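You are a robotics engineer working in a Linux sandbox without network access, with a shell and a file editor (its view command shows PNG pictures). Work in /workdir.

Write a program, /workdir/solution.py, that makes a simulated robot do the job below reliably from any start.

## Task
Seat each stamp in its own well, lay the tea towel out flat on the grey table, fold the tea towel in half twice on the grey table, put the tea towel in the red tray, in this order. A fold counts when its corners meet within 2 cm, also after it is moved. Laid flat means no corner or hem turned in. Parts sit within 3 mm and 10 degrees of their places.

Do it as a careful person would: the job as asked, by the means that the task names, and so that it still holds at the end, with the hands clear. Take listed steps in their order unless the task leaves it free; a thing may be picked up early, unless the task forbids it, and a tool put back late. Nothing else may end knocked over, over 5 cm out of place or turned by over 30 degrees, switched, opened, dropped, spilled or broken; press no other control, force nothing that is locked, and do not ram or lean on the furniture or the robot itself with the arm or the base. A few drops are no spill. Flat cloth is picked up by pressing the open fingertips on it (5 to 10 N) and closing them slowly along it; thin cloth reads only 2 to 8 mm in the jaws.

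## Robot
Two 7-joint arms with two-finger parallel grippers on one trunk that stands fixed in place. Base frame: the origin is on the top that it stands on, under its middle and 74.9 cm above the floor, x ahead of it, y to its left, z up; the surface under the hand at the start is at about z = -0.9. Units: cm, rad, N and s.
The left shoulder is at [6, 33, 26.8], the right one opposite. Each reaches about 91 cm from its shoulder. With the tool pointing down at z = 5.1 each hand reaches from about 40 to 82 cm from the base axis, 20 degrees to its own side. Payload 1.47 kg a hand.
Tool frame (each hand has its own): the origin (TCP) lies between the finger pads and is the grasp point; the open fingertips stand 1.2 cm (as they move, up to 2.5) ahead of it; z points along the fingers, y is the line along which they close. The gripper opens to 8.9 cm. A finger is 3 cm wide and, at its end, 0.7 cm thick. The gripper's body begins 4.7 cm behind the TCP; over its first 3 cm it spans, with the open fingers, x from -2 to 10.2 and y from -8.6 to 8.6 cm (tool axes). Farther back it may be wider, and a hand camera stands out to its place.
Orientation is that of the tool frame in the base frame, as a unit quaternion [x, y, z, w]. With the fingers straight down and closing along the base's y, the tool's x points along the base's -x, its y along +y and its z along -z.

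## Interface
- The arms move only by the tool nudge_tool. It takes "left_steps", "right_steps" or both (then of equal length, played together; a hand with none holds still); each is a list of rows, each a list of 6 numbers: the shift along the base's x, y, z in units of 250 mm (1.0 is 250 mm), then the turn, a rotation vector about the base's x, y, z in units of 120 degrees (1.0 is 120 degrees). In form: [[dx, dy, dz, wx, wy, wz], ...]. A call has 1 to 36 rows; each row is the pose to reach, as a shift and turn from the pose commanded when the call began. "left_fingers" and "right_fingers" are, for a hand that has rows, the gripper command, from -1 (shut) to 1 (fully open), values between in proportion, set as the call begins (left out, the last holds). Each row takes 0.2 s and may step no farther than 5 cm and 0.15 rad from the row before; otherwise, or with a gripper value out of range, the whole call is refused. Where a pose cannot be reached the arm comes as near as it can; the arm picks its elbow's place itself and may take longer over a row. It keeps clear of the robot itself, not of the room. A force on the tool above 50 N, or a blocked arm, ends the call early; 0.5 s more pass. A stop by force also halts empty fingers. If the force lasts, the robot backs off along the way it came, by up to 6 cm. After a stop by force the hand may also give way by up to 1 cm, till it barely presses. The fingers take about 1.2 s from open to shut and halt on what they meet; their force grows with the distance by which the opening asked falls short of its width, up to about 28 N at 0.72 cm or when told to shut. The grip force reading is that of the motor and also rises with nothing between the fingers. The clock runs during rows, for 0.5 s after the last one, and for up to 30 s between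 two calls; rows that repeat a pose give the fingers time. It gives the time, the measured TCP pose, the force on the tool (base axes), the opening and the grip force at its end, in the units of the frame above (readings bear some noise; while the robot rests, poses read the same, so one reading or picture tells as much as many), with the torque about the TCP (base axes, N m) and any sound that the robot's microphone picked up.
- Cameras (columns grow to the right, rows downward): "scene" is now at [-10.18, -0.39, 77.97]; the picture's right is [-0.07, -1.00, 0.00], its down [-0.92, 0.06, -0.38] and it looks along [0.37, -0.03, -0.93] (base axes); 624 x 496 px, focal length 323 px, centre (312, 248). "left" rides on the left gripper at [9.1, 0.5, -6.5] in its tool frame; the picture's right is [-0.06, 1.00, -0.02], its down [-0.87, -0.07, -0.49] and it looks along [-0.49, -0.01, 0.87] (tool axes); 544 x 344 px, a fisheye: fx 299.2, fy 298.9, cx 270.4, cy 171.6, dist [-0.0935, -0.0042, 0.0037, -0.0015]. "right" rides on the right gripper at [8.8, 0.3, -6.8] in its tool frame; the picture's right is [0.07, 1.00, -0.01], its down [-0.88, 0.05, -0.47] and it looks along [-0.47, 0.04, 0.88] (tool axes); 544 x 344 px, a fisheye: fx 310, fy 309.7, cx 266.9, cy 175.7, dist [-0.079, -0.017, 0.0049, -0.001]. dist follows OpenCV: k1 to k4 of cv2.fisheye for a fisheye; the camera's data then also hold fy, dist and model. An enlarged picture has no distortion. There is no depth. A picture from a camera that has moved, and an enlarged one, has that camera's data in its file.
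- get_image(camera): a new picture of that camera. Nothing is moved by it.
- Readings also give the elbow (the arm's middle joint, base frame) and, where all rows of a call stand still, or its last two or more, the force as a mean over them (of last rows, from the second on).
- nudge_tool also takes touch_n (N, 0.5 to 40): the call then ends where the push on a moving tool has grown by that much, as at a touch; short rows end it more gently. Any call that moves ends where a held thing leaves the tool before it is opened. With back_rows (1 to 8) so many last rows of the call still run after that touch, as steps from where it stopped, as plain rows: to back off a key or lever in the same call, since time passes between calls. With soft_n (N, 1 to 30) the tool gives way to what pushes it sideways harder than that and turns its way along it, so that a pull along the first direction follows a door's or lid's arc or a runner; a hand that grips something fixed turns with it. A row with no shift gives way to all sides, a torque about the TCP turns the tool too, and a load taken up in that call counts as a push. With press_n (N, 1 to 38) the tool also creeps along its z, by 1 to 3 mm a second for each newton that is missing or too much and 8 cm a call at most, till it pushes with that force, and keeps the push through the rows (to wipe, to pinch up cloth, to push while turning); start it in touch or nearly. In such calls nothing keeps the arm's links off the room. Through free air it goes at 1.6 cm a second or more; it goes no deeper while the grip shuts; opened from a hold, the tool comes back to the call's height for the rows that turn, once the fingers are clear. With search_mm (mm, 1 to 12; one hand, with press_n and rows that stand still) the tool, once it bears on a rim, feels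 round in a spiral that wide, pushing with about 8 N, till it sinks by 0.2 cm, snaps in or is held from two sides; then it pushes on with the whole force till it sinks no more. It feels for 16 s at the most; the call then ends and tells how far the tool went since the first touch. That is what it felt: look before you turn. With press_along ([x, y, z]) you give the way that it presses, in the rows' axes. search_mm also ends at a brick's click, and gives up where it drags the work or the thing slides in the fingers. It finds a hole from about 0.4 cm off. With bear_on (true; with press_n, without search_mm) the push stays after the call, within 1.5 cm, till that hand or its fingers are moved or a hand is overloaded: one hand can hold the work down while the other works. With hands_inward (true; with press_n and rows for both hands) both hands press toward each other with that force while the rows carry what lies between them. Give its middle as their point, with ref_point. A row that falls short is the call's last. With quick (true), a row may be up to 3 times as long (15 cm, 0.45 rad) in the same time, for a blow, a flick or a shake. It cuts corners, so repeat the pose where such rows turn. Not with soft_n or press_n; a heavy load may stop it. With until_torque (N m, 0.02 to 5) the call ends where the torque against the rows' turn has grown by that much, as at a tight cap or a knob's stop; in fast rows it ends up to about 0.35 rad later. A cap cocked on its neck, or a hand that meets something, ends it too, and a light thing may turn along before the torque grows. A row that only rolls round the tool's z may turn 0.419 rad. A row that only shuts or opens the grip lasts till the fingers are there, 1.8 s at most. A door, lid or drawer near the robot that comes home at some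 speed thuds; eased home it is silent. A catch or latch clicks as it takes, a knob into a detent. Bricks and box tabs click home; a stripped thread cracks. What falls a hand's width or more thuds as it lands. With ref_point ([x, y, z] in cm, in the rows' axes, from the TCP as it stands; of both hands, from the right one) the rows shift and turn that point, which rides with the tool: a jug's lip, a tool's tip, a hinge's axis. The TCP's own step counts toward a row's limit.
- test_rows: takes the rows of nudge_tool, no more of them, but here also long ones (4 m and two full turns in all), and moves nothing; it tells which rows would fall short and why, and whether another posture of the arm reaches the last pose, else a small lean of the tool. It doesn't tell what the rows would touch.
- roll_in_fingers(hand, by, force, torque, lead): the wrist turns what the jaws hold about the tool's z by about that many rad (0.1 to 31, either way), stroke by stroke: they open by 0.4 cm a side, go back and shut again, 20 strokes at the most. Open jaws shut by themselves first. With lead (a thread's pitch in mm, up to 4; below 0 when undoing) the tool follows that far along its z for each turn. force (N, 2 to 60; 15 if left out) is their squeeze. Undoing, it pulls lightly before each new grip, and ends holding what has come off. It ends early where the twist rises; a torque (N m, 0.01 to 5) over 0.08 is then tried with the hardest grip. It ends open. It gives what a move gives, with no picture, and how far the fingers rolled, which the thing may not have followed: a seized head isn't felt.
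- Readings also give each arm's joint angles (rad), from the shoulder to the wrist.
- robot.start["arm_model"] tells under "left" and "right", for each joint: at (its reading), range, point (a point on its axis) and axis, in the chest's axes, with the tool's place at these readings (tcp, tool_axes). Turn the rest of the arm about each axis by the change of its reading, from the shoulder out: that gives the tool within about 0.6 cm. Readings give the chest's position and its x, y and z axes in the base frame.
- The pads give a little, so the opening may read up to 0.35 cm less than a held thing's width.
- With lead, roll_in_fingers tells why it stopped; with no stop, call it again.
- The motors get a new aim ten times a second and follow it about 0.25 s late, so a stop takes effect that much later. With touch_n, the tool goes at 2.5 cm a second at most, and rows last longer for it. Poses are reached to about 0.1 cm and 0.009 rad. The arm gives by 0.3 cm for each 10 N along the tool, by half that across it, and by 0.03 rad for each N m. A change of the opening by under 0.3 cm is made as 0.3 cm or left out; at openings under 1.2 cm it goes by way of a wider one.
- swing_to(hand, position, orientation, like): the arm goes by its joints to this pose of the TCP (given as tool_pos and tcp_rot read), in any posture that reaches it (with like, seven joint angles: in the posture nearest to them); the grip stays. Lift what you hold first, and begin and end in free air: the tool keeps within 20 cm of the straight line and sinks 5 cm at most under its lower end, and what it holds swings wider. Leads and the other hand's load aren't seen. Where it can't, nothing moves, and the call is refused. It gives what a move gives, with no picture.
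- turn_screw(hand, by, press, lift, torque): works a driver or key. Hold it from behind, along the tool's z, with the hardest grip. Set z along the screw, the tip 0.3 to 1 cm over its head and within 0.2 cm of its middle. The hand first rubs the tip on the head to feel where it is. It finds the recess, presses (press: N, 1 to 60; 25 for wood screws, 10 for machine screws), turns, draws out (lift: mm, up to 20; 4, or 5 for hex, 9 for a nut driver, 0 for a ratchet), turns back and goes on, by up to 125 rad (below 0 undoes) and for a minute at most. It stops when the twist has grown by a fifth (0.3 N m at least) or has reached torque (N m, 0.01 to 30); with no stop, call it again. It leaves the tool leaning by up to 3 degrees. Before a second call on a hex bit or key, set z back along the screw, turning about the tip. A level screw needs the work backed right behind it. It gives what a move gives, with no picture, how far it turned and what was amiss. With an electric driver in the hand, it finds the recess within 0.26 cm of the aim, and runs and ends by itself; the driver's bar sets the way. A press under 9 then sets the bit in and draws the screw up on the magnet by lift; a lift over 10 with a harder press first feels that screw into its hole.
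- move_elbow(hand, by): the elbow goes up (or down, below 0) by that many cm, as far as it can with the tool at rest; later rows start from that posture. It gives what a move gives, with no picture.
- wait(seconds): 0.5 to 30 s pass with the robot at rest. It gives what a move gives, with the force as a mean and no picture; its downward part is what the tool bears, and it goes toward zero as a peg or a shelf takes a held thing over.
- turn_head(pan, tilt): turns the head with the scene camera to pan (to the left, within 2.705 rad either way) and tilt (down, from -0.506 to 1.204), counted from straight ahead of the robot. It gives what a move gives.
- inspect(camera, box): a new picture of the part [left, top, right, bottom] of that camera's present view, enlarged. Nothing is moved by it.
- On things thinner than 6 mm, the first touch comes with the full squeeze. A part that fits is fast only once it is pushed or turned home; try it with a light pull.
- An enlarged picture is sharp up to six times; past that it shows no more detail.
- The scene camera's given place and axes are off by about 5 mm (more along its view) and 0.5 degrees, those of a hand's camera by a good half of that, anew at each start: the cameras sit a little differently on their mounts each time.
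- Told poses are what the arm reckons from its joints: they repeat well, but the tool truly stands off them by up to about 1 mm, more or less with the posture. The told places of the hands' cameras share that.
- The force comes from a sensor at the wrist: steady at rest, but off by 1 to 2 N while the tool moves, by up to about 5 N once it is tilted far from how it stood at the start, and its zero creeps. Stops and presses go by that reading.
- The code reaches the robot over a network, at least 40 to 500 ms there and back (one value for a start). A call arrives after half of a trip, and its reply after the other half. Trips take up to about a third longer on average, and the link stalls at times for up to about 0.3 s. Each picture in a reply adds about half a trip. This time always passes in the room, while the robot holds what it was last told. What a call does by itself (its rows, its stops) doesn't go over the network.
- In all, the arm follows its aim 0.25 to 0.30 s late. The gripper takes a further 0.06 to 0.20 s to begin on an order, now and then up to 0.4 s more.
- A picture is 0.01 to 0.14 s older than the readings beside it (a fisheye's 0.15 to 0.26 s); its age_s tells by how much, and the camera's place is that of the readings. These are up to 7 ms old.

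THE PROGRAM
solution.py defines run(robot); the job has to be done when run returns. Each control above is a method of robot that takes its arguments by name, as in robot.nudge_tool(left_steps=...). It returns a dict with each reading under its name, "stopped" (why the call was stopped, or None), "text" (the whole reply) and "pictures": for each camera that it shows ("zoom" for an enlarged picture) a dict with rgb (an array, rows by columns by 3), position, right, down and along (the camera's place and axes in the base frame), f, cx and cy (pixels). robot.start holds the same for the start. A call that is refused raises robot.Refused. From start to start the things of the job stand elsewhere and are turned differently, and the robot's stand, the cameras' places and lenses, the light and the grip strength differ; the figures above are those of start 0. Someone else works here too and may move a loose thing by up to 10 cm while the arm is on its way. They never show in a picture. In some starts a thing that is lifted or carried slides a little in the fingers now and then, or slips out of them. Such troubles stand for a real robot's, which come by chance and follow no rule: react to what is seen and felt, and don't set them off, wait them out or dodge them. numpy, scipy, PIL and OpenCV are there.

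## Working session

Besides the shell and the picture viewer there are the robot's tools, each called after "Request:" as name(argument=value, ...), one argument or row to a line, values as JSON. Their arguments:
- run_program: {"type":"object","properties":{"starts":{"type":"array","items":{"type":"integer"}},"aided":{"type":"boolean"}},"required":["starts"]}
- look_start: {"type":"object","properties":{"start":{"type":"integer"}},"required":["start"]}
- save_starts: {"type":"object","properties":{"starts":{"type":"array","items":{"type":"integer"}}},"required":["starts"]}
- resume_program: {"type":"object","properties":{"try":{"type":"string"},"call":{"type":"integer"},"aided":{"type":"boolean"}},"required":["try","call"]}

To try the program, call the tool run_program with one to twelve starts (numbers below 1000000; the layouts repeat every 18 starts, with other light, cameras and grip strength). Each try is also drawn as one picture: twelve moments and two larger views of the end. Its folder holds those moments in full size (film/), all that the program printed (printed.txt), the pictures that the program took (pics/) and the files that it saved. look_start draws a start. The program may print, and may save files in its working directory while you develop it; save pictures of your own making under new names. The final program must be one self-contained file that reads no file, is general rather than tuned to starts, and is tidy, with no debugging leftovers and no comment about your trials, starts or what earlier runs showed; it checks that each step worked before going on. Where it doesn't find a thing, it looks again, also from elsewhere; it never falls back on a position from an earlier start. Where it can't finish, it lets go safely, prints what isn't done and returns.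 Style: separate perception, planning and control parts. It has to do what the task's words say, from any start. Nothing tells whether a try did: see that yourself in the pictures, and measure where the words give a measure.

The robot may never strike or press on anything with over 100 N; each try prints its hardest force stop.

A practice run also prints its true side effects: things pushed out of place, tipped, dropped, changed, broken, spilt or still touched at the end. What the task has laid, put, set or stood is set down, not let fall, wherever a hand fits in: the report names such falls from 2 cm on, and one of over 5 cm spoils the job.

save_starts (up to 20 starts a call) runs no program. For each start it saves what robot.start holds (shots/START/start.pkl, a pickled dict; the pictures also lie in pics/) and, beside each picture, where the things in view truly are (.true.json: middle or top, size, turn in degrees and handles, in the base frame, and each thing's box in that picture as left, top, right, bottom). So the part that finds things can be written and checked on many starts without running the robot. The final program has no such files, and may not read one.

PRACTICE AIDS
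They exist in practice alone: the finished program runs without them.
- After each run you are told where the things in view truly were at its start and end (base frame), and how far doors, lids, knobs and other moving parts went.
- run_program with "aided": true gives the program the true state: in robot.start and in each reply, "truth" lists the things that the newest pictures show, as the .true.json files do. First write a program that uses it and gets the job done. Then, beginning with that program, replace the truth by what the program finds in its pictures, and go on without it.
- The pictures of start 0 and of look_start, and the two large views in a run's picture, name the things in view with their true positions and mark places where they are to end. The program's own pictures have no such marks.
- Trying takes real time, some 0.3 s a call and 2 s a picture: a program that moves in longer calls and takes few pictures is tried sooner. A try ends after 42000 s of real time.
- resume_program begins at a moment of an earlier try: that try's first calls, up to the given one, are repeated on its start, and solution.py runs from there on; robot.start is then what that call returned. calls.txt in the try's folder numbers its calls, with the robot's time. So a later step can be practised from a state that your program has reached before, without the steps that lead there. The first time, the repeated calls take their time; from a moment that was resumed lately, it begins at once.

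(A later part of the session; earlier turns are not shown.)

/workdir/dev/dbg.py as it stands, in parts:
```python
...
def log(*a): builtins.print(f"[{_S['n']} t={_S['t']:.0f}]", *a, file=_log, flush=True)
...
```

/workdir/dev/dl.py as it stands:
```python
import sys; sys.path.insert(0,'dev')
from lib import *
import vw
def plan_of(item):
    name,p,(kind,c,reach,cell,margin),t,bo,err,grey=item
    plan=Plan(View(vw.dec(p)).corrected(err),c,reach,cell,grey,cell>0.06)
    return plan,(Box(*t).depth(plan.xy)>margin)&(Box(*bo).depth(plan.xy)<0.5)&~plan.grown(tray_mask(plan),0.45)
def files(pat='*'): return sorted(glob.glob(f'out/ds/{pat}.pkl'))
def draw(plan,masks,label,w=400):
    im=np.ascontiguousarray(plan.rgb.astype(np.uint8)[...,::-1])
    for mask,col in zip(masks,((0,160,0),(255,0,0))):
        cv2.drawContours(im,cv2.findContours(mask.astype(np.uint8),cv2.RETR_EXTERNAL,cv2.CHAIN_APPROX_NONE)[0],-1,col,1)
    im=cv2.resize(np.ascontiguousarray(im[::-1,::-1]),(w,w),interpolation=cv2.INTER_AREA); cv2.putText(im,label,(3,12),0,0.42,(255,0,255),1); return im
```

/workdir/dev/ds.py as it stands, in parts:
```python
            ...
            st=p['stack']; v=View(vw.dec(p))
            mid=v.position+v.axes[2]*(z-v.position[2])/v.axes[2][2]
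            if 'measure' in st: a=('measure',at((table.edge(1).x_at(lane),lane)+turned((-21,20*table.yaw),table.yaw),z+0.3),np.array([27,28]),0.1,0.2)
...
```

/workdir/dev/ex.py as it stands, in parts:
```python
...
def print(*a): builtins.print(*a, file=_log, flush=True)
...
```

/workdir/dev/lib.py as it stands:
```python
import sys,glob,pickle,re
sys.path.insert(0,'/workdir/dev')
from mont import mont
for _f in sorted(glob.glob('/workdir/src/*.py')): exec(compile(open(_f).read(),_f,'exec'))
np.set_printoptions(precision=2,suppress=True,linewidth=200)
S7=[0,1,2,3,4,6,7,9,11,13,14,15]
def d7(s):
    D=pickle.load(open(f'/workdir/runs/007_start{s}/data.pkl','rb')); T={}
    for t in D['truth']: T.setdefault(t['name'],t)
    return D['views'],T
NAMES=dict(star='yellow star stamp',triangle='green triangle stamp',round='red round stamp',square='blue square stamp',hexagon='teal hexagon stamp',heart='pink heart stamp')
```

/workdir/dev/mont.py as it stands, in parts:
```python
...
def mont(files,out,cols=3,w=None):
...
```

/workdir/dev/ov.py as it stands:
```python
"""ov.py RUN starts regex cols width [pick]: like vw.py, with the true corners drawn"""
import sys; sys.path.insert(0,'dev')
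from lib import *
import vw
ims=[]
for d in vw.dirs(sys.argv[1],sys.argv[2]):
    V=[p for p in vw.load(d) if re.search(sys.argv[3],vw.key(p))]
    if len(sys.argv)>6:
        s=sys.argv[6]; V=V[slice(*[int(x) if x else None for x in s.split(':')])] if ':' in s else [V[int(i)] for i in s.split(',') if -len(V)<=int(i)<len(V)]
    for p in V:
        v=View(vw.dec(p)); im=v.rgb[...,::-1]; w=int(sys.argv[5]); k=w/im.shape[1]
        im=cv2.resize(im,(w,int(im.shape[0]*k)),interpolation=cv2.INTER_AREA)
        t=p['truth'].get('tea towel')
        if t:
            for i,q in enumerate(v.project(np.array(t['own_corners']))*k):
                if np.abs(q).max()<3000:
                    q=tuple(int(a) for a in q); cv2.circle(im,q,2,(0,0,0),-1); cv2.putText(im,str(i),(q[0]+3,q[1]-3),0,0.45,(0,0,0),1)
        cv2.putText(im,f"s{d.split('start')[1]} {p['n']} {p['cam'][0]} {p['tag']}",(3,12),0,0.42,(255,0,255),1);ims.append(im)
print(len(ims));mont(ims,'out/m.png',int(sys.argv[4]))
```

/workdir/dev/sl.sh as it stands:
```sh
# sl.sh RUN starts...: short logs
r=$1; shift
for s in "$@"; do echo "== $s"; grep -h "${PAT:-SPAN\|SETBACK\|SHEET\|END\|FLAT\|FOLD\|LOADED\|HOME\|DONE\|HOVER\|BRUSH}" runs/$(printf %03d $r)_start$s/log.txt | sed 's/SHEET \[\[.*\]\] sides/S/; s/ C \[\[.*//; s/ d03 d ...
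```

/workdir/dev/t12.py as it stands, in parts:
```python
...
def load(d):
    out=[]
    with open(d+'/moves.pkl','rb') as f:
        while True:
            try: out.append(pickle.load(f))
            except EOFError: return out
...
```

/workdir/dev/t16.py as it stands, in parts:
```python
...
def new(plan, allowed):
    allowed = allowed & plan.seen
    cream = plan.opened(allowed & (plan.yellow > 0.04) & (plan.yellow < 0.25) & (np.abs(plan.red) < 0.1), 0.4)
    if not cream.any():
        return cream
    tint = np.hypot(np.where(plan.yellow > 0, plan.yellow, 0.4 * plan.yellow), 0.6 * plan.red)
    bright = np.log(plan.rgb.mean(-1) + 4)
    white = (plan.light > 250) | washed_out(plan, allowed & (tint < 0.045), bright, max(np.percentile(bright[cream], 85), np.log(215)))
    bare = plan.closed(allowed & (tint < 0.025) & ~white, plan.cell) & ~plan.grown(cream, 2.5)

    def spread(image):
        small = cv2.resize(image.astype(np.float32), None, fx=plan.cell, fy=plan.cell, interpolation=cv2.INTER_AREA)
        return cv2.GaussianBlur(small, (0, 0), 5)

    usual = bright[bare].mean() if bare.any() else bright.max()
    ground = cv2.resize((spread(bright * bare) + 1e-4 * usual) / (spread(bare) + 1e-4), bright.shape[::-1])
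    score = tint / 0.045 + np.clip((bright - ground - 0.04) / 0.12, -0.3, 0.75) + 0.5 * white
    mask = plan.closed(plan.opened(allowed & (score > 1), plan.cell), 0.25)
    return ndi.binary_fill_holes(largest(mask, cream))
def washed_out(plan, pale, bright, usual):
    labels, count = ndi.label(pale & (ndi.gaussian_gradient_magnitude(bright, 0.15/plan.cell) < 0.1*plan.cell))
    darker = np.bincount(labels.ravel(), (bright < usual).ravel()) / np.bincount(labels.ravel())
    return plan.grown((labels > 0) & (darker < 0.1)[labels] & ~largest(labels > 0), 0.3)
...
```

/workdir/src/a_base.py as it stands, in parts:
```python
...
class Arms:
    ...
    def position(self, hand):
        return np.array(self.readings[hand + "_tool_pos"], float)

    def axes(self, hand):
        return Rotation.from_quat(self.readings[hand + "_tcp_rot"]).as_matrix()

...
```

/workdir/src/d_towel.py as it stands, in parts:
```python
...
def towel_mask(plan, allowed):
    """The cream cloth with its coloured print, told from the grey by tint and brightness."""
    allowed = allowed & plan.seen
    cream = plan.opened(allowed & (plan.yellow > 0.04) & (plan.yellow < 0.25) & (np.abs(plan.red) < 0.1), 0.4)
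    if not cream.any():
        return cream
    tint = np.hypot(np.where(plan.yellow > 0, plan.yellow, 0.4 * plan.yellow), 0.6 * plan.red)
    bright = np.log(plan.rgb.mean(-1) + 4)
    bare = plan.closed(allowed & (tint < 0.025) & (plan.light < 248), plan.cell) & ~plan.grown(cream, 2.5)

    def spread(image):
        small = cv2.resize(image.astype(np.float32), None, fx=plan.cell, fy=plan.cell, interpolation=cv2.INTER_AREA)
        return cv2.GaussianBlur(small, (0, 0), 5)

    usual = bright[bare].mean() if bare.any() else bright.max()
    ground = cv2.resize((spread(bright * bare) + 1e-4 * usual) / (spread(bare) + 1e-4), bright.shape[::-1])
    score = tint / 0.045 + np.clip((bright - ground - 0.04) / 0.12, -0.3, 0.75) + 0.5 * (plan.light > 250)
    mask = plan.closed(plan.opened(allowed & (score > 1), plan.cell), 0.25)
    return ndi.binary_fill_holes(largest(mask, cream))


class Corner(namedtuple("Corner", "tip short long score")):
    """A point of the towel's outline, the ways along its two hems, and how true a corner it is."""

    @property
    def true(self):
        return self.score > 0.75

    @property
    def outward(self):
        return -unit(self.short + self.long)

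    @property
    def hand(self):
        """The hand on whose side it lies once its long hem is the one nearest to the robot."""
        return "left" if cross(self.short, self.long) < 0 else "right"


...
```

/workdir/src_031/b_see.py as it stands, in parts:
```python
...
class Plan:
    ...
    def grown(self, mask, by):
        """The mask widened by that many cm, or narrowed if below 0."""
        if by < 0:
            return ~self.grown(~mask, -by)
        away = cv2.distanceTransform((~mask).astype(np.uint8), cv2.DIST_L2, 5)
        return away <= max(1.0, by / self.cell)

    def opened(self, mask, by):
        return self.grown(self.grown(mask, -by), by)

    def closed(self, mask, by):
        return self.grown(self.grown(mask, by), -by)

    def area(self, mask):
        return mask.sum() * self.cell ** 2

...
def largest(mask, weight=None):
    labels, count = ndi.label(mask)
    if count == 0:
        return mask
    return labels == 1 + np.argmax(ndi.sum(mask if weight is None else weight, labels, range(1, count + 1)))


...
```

View /workdir/out/m.png

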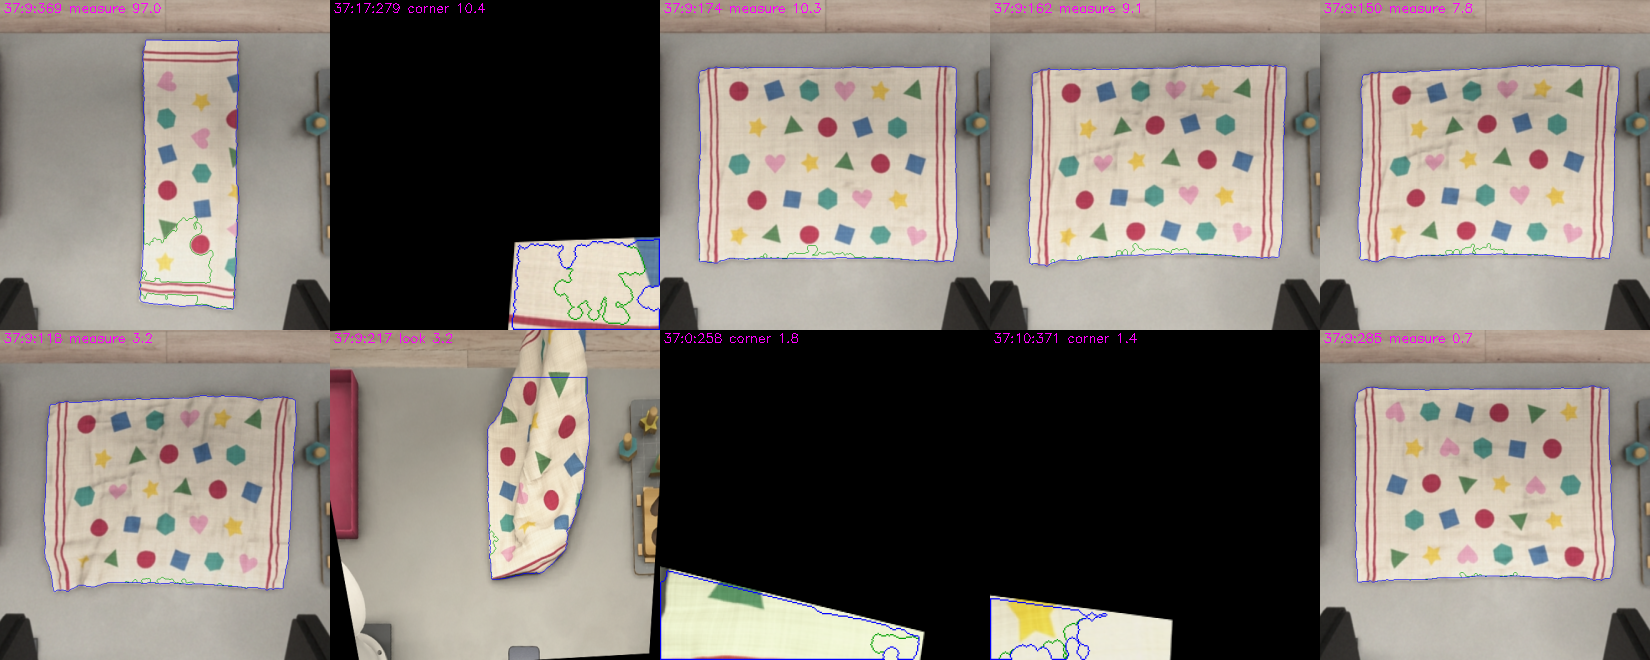

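```bash
cd /workdir && python3 - <<'EOF'
s=open('src/d_towel.py').read()
s=s.replace("""    bare = plan.closed(allowed & (tint < 0.025) & (plan.light < 248), plan.cell) & ~plan.grown(cream, 2.5)
""","""    white = washed_out(plan, allowed & (tint < 0.045), bright, np.percentile(bright[cream], 85))
    bare = plan.closed(allowed & (tint < 0.025) & ~white, plan.cell) & ~plan.grown(cream, 2.5)
""")
s=s.replace("+ 0.5 * (plan.light > 250)","+ 0.5 * white")
s=s.replace('''class Corner(namedtuple''','''def washed_out(plan, pale, bright, brightest_cream):
    """The even patches where strong light has bleached the cloth's tint; the largest patch is the table."""
    even = pale & (ndi.gaussian_gradient_magnitude(bright, 0.15 / plan.cell) < 0.1 * plan.cell)
    labels = ndi.label(even)[0].ravel()
    dim = np.bincount(labels, bright.ravel() < max(brightest_cream, np.log(215))) / np.bincount(labels)
    return plan.grown(even & ~largest(even) & (dim < 0.1)[labels].reshape(even.shape), 0.3) | (plan.light > 250)


class Corner(namedtuple''',1)
open('src/d_towel.py','w').write(s)
s=open('dev/ds.py').read()
s=s.replace("mid=v.position+v.axes[2]*(z-v.position[2])/v.axes[2][2]","ray=np.r_[(np.array(v.rgb.shape[1::-1])/2-v.centre)/v.focal,1]@v.axes; mid=v.position+ray*(z-v.position[2])/ray[2]")
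open('dev/ds.py','w').write(s)
EOF
python3 dev/ds.py 31 37
for s in 0 1 3 5 10 12 14 15 17; do echo s$s; grep -h "SEEN\|HOVER" runs/037_start$s/log.txt | sed 's/ t=[0-9]*//' | cut -c1-170; done
cat > dev/t17.py <<'EOF'
from dl import *
ims=[]
for s in sys.argv[2].split(','):
    for it in pickle.load(open(f'out/ds/{int(sys.argv[1]):03d}_start{s}.pkl','rb')):
        if it[2][0]!='corner': continue
        plan,allowed=plan_of(it); ims.append(draw(plan,(towel_mask(plan,allowed),),it[0],165))
    while len(ims)%10: ims.append(ims[0]*0)
mont(ims,'out/m.png',10)
EOF
python3 dev/t17.py 37 0,3,5,10,17,14
```

```text
s0
[172] SEEN 1 [([-0.1, -0.5], [[-0.4, -0.1]]), ([-0.5, -1.1], [[-0.0, 0.9]])]
[187] SEEN -1 [([1.0, -0.2], [[-0.7, -0.1]]), ([0.4, 0.0], [[0.0, 0.1]])]
[245] SEEN 1 [([-0.8, -0.2], [[0.2, 0.1], [0.3, -0.3]]), ([-0.1, 0.1], [])]
[260] HOVER failed -1
[335] SEEN 1 [([-0.6, 0.7], []), ([0.2, 0.9], [[-1.2, 0.5], [-2.4, 0.1], [-3.1, -0.3], [-0.6, 0.6]])]
s1
[189] SEEN 1 [([-0.2, 0.2], [[-0.2, -0.5]]), ([-1.1, -0.0], [[0.2, 0.6]])]
[204] SEEN -1 [([0.3, 0.1], [[0.3, -0.6]]), ([0.5, -0.6], [[0.1, 0.2]])]
[260] SEEN 1 [([-0.1, -0.4], [[-0.0, -0.5], [-0.4, -0.1]]), ([0.1, -0.3], [])]
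[275] SEEN -1 [([0.6, 0.1], [[-0.0, -0.3], [0.5, -0.1]]), ([0.6, 0.6], [])]
s3
[212] SEEN 1 [([-0.3, 1.2], [[-0.7, -0.9]]), ([-0.4, -0.2], [[0.1, 0.9]])]
[227] SEEN -1 [([-0.5, 0.9], [[0.4, -0.8]]), ([0.4, 0.1], [[-0.0, 0.3]])]
[286] SEEN 1 [([0.1, 0.1], [[-0.1, 0.3], [-1.0, -0.6]]), ([0.2, 0.3], [])]
[301] HOVER failed -1
s5
[293] SEEN 1 [([-0.1, 0.6], [[-0.6, -0.7]]), ([-0.2, -0.3], [[0.1, 0.6]])]
[308] SEEN -1 [([-0.0, 0.8], [[0.5, -0.6]]), ([-0.1, -0.5], [[0.4, 0.3]])]
[367] SEEN 1 [([0.1, 0.4], [[-0.1, -0.3], [-0.1, -0.7]]), ([0.1, 0.2], [])]
[382] SEEN -1 [([-0.4, -0.2], [[1.2, 0.2], [0.8, -0.5]]), ([1.0, -0.3], [])]
[456] SEEN 1 [([-0.1, -1.2], []), ([0.5, 0.1], [[-2.2, 1.7], [-0.2, 0.6], [-0.8, 0.9], [-1.8, 2.5]])]
s10
[285] SEEN 1 [([-0.2, -0.1], [[0.0, 0.1]]), ([-0.4, -0.6], [[0.1, 0.5]])]
[300] SEEN -1 [([-0.2, -1.2], [[-0.1, -0.1]]), ([0.8, -0.6], [[0.9, 0.1]])]
[358] SEEN 1 [([-0.0, 0.2], [[0.3, -0.4], [-0.4, -0.4]]), ([-0.0, 1.0], [])]
[373] SEEN -1 [([-0.1, -0.1], [[0.4, -0.1], [0.5, -0.7]]), ([0.0, -0.3], [])]
[447] SEEN 1 [([-2.0, 0.6], []), ([0.0, -0.4], [[-1.6, 2.3], [-0.1, 0.6], [-1.4, 0.2], [-1.7, 2.8]])]
s12
[180] SEEN 1 [([-0.1, 0.6], [[-0.2, -0.8]]), ([-0.3, 0.2], [[-0.2, 0.8]])]
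[195] SEEN -1 [([0.5, 0.7], [[0.1, -1.0]]), ([0.2, 0.1], [[0.1, 0.2]])]
[254] SEEN 1 [([-0.5, -0.3], [[-0.0, 0.4], [-0.6, 0.4]]), ([0.1, 0.2], [])]
[269] SEEN -1 [([0.4, 0.5], [[0.8, 0.4], [1.0, -0.0]]), ([0.7, 0.8], [])]
[343] SEEN 1 [([-1.1, -0.4], []), ([-0.2, -0.3], [[-0.3, 0.6], [-1.1, 2.6], [-1.4, 2.9], [-0.3, 0.8]])]
s14
[184] SEEN 1 [([-0.2, 0.2], [[-0.1, -0.4]]), ([-0.5, -0.5], [[-0.1, 0.9]])]
[199] SEEN -1 [([-0.7, -0.4], [[0.4, -0.1]]), ([0.3, -0.1], [[0.2, 0.2]])]
[256] SEEN 1 [([-0.1, 0.3], [[-0.1, -0.5], [-0.1, -0.2]]), ([0.1, 0.4], [])]
[271] SEEN -1 [([0.0, -0.5], [[0.3, -2.0], [0.7, -0.1]]), ([0.6, -0.6], [])]
s15
[175] SEEN 1 [([-0.1, 0.3], [[-0.2, -0.5]]), ([-0.6, -0.7], [[-0.0, 0.4]])]
[190] SEEN -1 [([-0.3, 0.1], [[-0.1, -0.4]]), ([0.4, -0.5], [[0.1, 0.0]])]
[248] SEEN 1 [([-0.3, 0.4], [[0.1, -0.2], [-0.1, 0.1]]), ([0.3, 0.0], [])]
[263] SEEN -1 [([0.3, 0.8], [[-0.1, -0.3], [0.7, -0.2]]), ([0.6, 0.8], [])]
[337] SEEN 1 [([-0.0, -1.2], []), ([0.6, -0.5], [[-0.6, 1.1], [-1.8, 2.7], [-2.7, 2.3], [-0.1, 0.9]])]
s17
[191] SEEN 1 [([0.2, -0.3], [[-0.6, -0.2]]), ([-0.6, -1.1], [[-0.1, 0.7]])]
[207] SEEN -1 [([-0.1, -0.1], [[-0.3, -0.4]]), ([0.2, -0.3], [[0.0, -0.1]])]
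[264] SEEN 1 [([-1.0, 0.9], [[0.3, -0.2], [0.5, -0.8]]), ([0.1, -0.1], [])]
[279] SEEN -1 [([0.5, 2.1], [[0.4, -0.4], [1.1, -0.3]]), ([0.5, 2.1], [])]
[365] SEEN 1 [([-1.7, 0.0], []), ([0.2, -0.1], [[-1.1, 0.8], [-2.5, 2.0], [-3.3, 1.5], [-0.2, 0.8]])]
```

View /workdir/out/m.png

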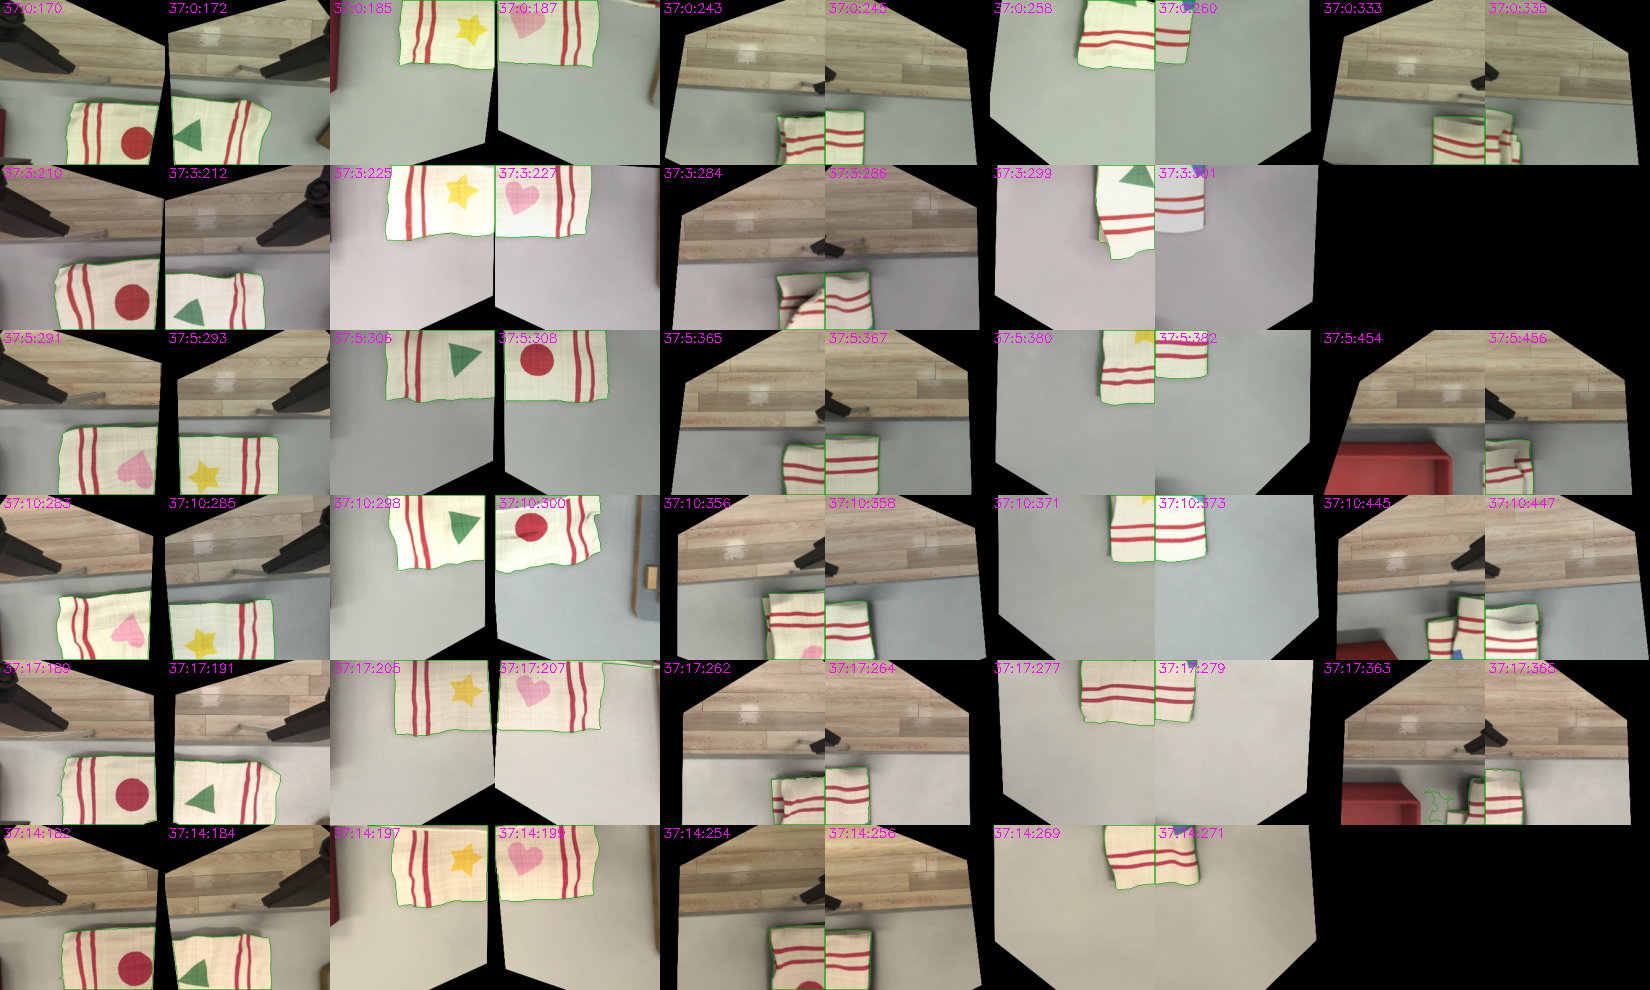

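```bash
cd /workdir && cat > dev/t16.py <<'EOF'
from dl import *
old=towel_mask
src=open('src/d_towel.py').read()
src=src.replace("tint = np.hypot(np.where(plan.yellow > 0, plan.yellow, 0.4 * plan.yellow), 0.6 * plan.red)","""glow = np.clip(plan.red - 0.02, 0, 0.08)
    yellow = plan.yellow - glow / 2
    tint = np.hypot(np.where(yellow > 0, yellow, 0.4 * yellow), 0.6 * (plan.red - glow))""")
exec(src); new=towel_mask
ims=[];N=0
for f in files(sys.argv[1]):
    for it in pickle.load(open(f,'rb')):
        plan,allowed=plan_of(it); a,b=old(plan,allowed),new(plan,allowed); N+=1
        d=plan.area(plan.opened(a^b,0.15))
        if d>0.5: ims.append((d,draw(plan,(a,b),f"{it[0]} {it[2][0]} {d:.1f}",330)))
print(N,len(ims)); ims.sort(key=lambda x:-x[0]); mont([i for _,i in ims[:15]],'out/m.png',5)
EOF
python3 dev/t16.py '*'; cp out/m.png out/m1.png; python3 dev/ov.py 37 3,12 'placed|released' 4 400 0:4
```

```text
625 44
8
```

View /workdir/out/m1.png

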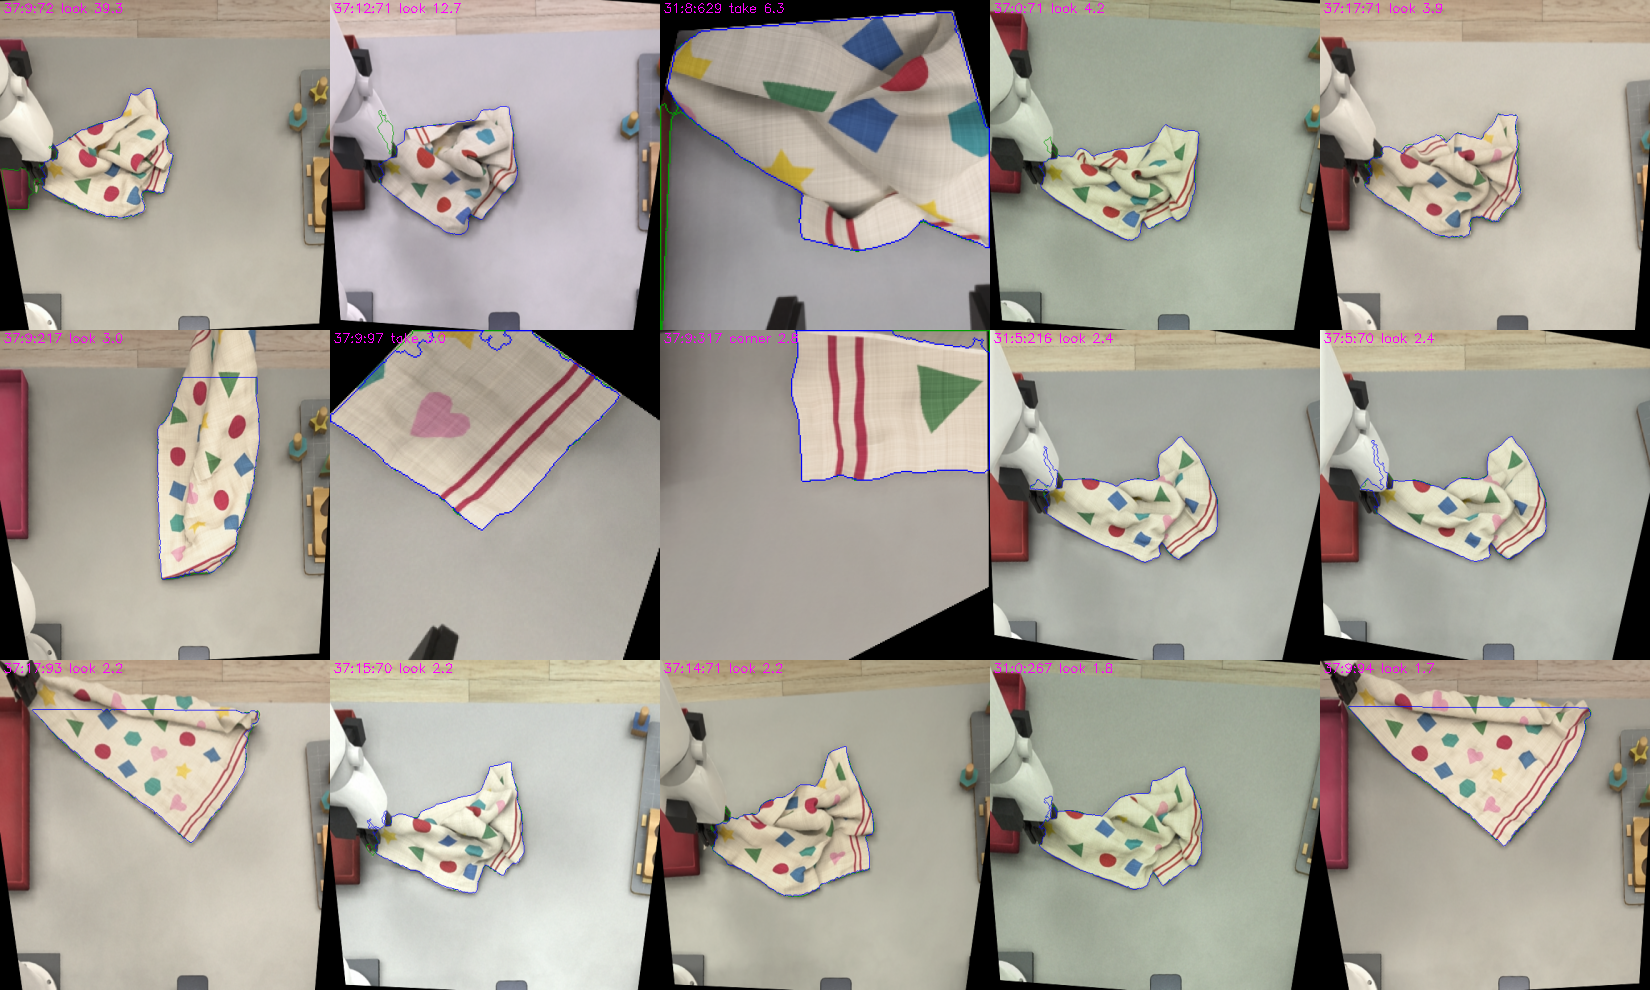

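View /workdir/out/m.png

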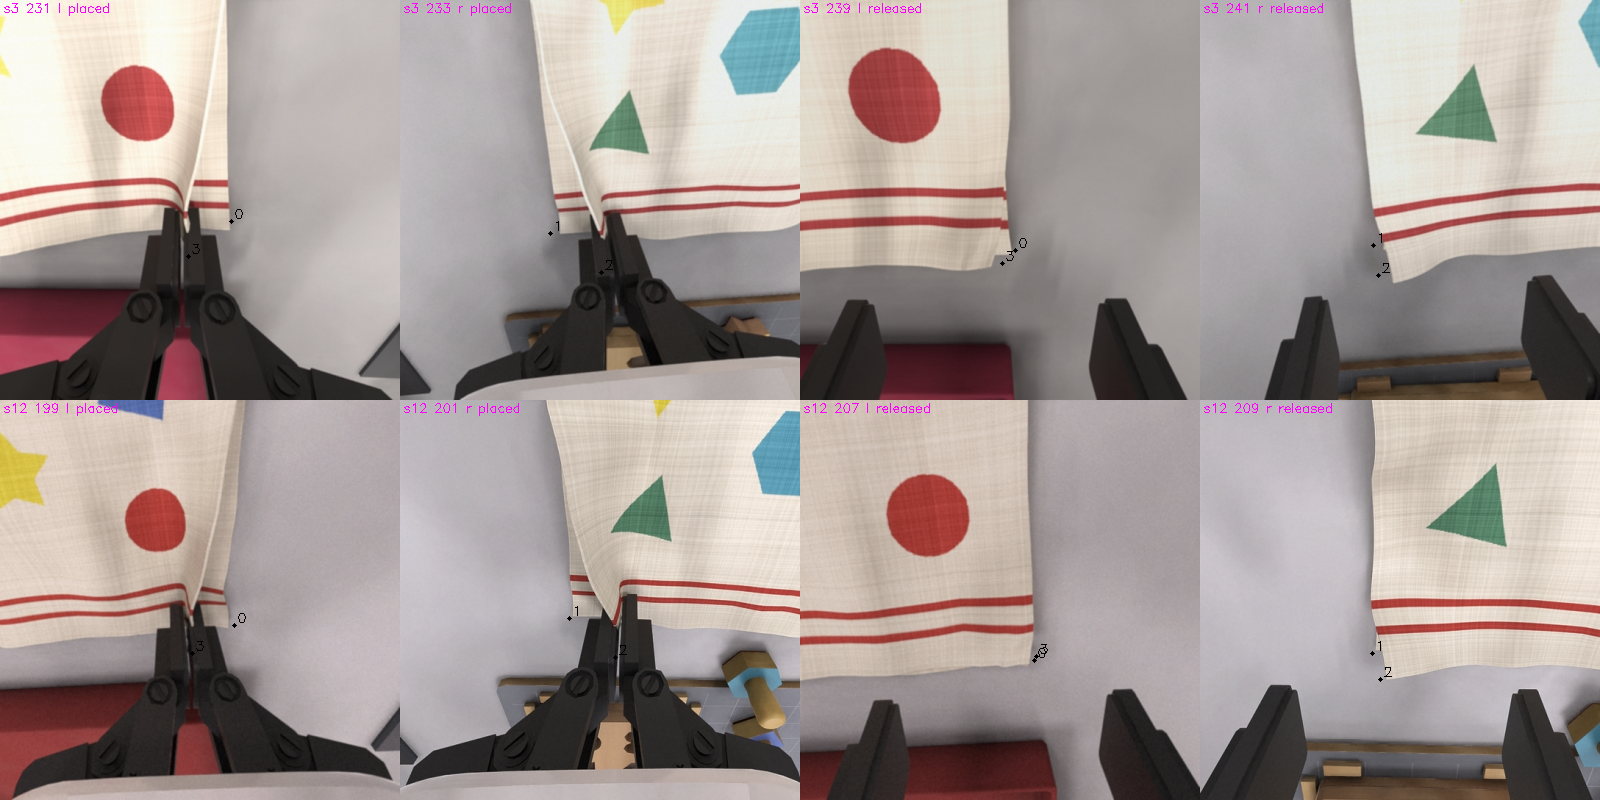

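```bash
cd /workdir && sh dev/sl.sh 37 3 12 | tail -32; python3 dev/ov.py 37 3 measure 3 544 -6:; grep -h "laid\|FOLD1\|released" runs/037_start3/log.txt runs/037_start12/log.txt runs/037_start9/log.txt| sed 's/d03.* C//' | cut -c1-150
```

```text
[265] S [15.5 42.7 15.8 43.4] skew -0.3 gaps [0.7 0.1 0.5 0.8] dent 0.5
[266] FOLD1 [2.4, 1.4, 42.2, 41.7] all 42.5 0.4
[279] S [42.7 15.6 42.8 15.6] skew 0.2 gaps [0.0 0.4 0.7 0.6] dent 0.5
[301] SETBACK the towel is not in sight ['_fold', '_corners_seen', 'outline']
[301] HOVER failed -1
[328] S [21.1 17.4 22.1 16.3] skew 1.1 gaps [0.6 0.0 2.0 0.2] dent 1.4
[337] S [21.2 17.4 21.9 16.1] skew 1.3 gaps [0.5 0.0 2.0 0.1] dent 1.4
[338] FOLD2 [0.9, 0.3, 2.6, 1.9] all 2.6 0.2
[369] S [22.4 16.1 21.4 17.9] skew 1.3 gaps [2.0 0.3 0.4 0.1] dent 1.6
[369] SETBACK the towel's corners do not meet ['work', 'put_in_tray', '_take_far_edge', '_in_shape']
[375] END RuntimeError('enough') Traceback (most recent call last):
 try: _run0(robot); log("END")
== 12
[84] SPAN 42.4
[106] SPAN 34.9
[117] S [30.0 42.0 30.6 41.8] skew -3.8 gaps [0.3 0.9 0.2 1.2] dent 0.8
[129] S [29.5 41.9 30.8 42.7] skew -3.7 gaps [0.2 0.8 0.2 1.1 ] dent 0.7
[149] S [30.4 43.0 30.2 42.0] skew -4.1 gaps [0.0 0.2 0.1 0.9] dent 0.5
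[161] S [31.2 43.7 31.1 42.8] skew -0.8 gaps [0.2 0.1 0.1 0.6] dent 0.3
[162] FLAT [30.8, 30.7, 43.0, 41.8] all 52.5 0.9
[173] S [31.6 43.4 31.2 42.8] skew -0.9 gaps [0.2 0.3 0.1 0.6] dent 0.4
[222] S [15.6 43.1 15.6 44.0] skew -0.3 gaps [0.5 0.1 0.2 0.7] dent 0.6
[233] S [15.5 43.2 15.6 43.8] skew -0.1 gaps [0.5 0.1 0.2 0.6] dent 0.5
[234] FOLD1 [0.7, 1.7, 42.6, 41.8] all 42.6 0.5
[247] S [43.5 15.4 43.7 15.7 ] skew 0.2 gaps [0.2 0.3 0.4 0.6] dent 0.4
[296] S [22.0 17.7 22.6 16.5] skew 0.2 gaps [0.2 0.4 2.2 0.3] dent 1.6
[305] S [21.8 17.8 22.9 16.2] skew -0.2 gaps [0.2 0.4 2.4 0.4] dent 1.3
[306] FOLD2 [0.2, 0.4, 2.2, 2.5] all 2.6 0.2
[337] S [23.0 17.7 21.8 17.4] skew -1.0 gaps [1.8 1.8 0.2 0.3] dent 1.6
[373] LOADED [0.7, 0.4, 2.4, 2.5] all 2.8 0.2
[398] HOME [0.8, 0.4, 2.4, 2.4] all 2.8 0.2
[399] END
6
[237 t=384] released  [[27.2, 21.9, 0.0], [28.7, -20.4, -0.1], [28.9, -20.7, 1.8], [27.9, 21.0, 2.2]] yaw 0.022 z -0.25
[249 t=398] laid  [[27.1, 21.8, 0.0], [28.6, -20.4, -0.1], [28.5, -20.7, 1.3], [27.9, 21.0, 2.0]] yaw 0.022 z -0.25
[266 t=429] FOLD1  [[27.1, 21.8, 0.0], [28.6, -20.4, -0.1], [28.5, -20.7, 1.3], [28.0, 21.0, 2.1]] yaw 0.022 z -0.25
[311 t=504] released  [[16.2, 9.7, 1.0], [16.7, 7.2, 0.0], [16.5, 7.3, 0.1], [16.2, 9.2, -0.1]] yaw 0.022 z -0.25
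[324 t=518] laid  [[16.2, 9.8, 0.6], [16.8, 7.3, 0.0], [16.6, 7.4, 0.1], [16.3, 9.2, -0.1]] yaw 0.022 z -0.25
[205 t=335] released  [[29.8, 22.1, 0.3], [30.3, -20.5, -0.4], [30.9, -20.1, 1.9], [29.8, 21.5, 0.8]] yaw 0.012 z -0.51
[217 t=348] laid  [[29.6, 22.1, 0.3], [30.1, -20.5, -0.3], [30.4, -20.3, 1.2], [29.7, 21.5, 0.7]] yaw 0.012 z -0.51
[234 t=379] FOLD1  [[29.6, 22.1, 0.3], [30.2, -20.5, -0.4], [30.5, -20.3, 1.3], [29.7, 21.5, 0.7]] yaw 0.012 z -0.51
[279 t=453] released  [[18.3, 10.5, -0.3], [19.3, 8.5, -0.4], [19.5, 8.2, -0.2], [18.4, 10.4, -0.4]] yaw 0.01 z -0.51
[292 t=468] laid  [[18.2, 10.6, -0.3], [19.3, 8.6, -0.4], [19.5, 8.3, -0.2], [18.3, 10.5, -0.4]] yaw 0.01 z -0.51
[368 t=598] released  [[52.6, 16.3, 0.1], [52.3, 18.7, 0.0], [52.0, 19.0, 0.1], [53.1, 16.8, 0.0]] yaw 0.012 z -0.51
[329 t=650] released  [[29.4, -16.8, -0.2], [29.6, 25.3, 1.3], [29.7, 25.0, -0.3], [30.4, -16.9, -0.3]] yaw 0.0 z -0.39
[341 t=667] laid  [[29.4, -16.7, -0.2], [29.4, 25.4, 1.1], [29.6, 25.0, -0.3], [30.4, -16.8, -0.3]] yaw 0.0 z -0.39
[357 t=700] FOLD1  [[29.5, -16.8, -0.2], [29.5, 25.4, 1.2], [29.7, 25.1, -0.3], [30.4, -16.8, -0.3]] yaw 0.0 z -0.39
```

View /workdir/out/m.png

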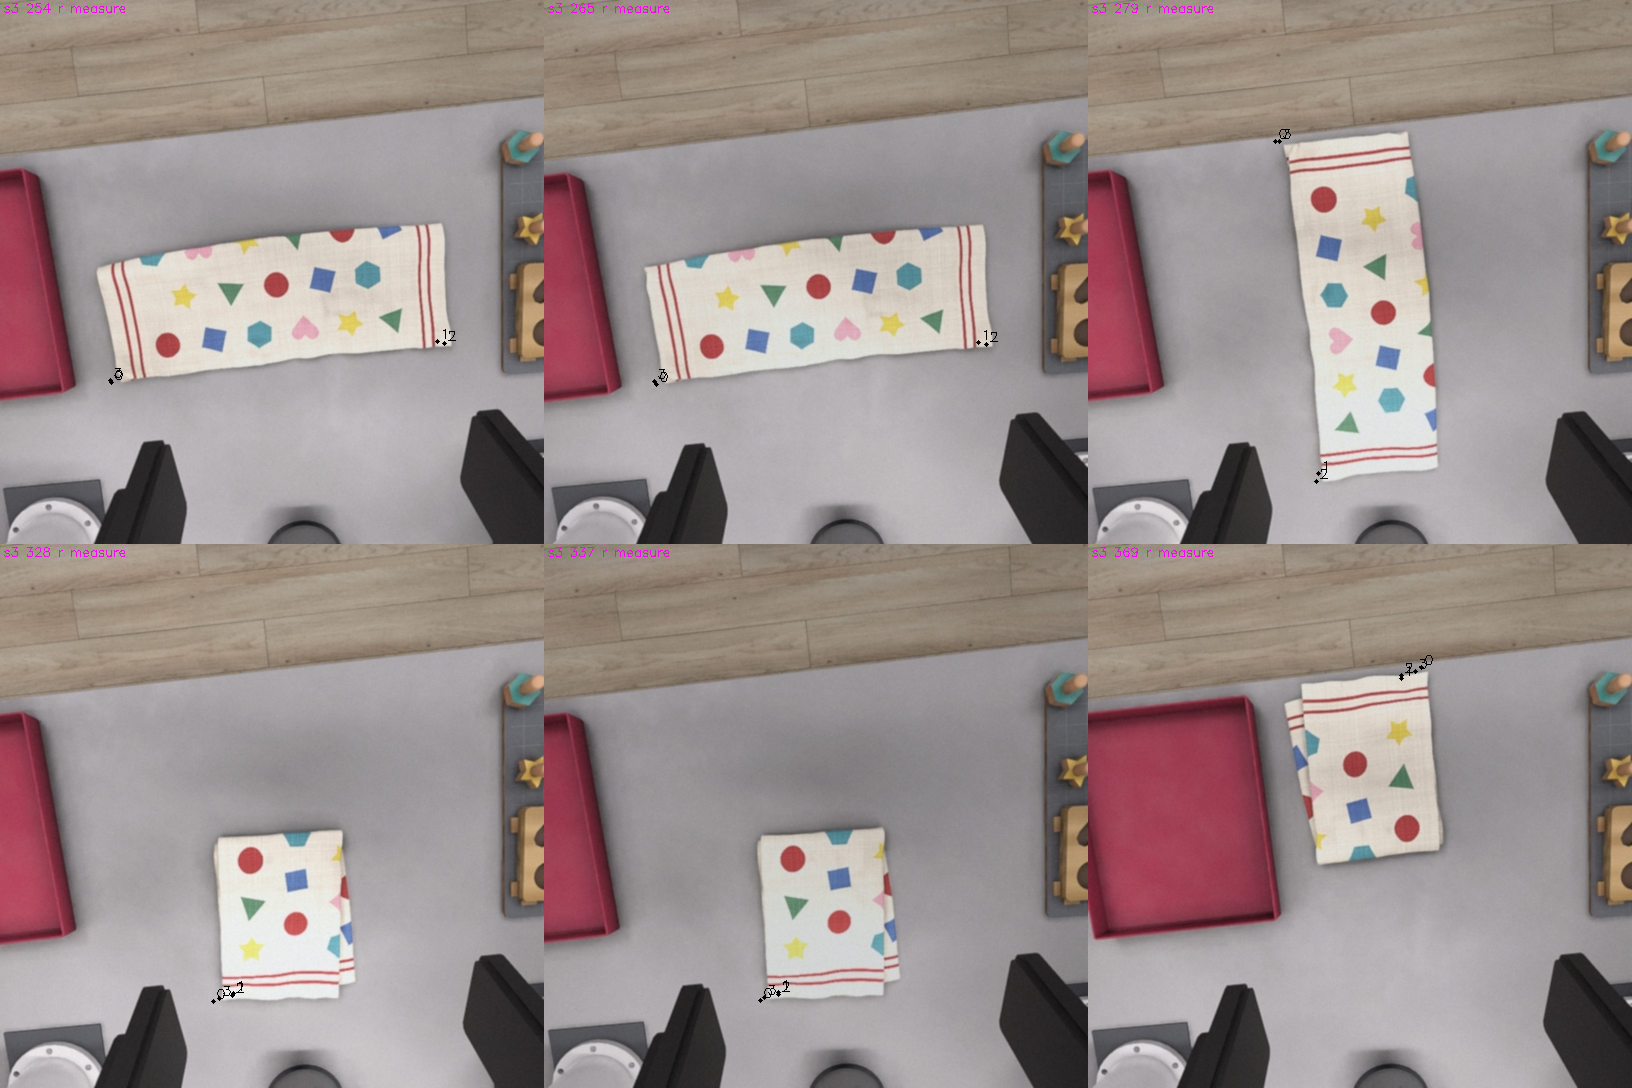

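```bash
cd /workdir && PAT='LOOK\|PINCH\|SPAN\|SETBACK\|SHEET' sh dev/sl.sh 37 8 16; python3 dev/ov.py 37 8,16 '_take_long_hem' 7 236
```

```text
== 8
[57] LOOK 311 [([22.8, -15.4], 0.9, 'l'), ([30.3, -2.1], 0.7, 'r')]
[68] PINCH True [('l', [25.4, -15.1, 1.0], 0.2, 24.8)]
[71] LOOK 322 [([37.5, -3.4], 0.8, 'l')]
[81] PINCH True [('r', [38.0, 6.8, 1.0], 0.3, 25.3)]
[84] SPAN 27.8
[93] LOOK 592 [([49.9, -20.2], 0.5, 'l'), ([37.5, 7.6], 0.6, 'r')]
[93] SETBACK no long hem was found ['_sr2', 'run', '_take_long_hem']
[112] LOOK 649 [([49.4, -21.2], 0.5, 'l'), ([36.8, 6.0], 0.5, 'r')]
[122] PINCH True [('l', [38.1, 6.5, 1.2], 0.2, 24.6)]
[125] SETBACK no corner was free ['_sr2', 'run', '_take_long_hem']
== 16
[57] LOOK 305 [([21.8, -10.6], 0.9, 'l'), ([23.5, 0.2], 0.8, 'r')]
[68] PINCH True [('l', [24.5, -10.6, 1.1], 0.2, 27.7)]
[71] LOOK 382 [([25.9, 4.4], 0.9, 'r')]
[81] PINCH True [('r', [39.1, 1.0, 1.4], 0.4, 3.4)]
[84] SPAN 40.0
[93] LOOK 709 [([57.8, -15.5], 0.8, 'l')]
[93] SETBACK no long hem was found ['_sr2', 'run', '_take_long_hem']
[113] LOOK 691 [([57.9, -15.5], 0.8, 'l')]
[125] PINCH True [('l', [55.8, -12.2, 0.9], 0.2, 20.6)]
[130] LOOK 398 [([21.3, 6.0], 0.9, 'r'), ([34.0, -0.1], 0.8, 'l')]
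[141] PINCH True [('r', [23.9, 7.5, 1.1], 0.2, 28.1)]
[144] SPAN 47.0
[154] LOOK 658 []
[154] SETBACK no long hem was found ['_sr2', 'run', '_take_long_hem']
17
```

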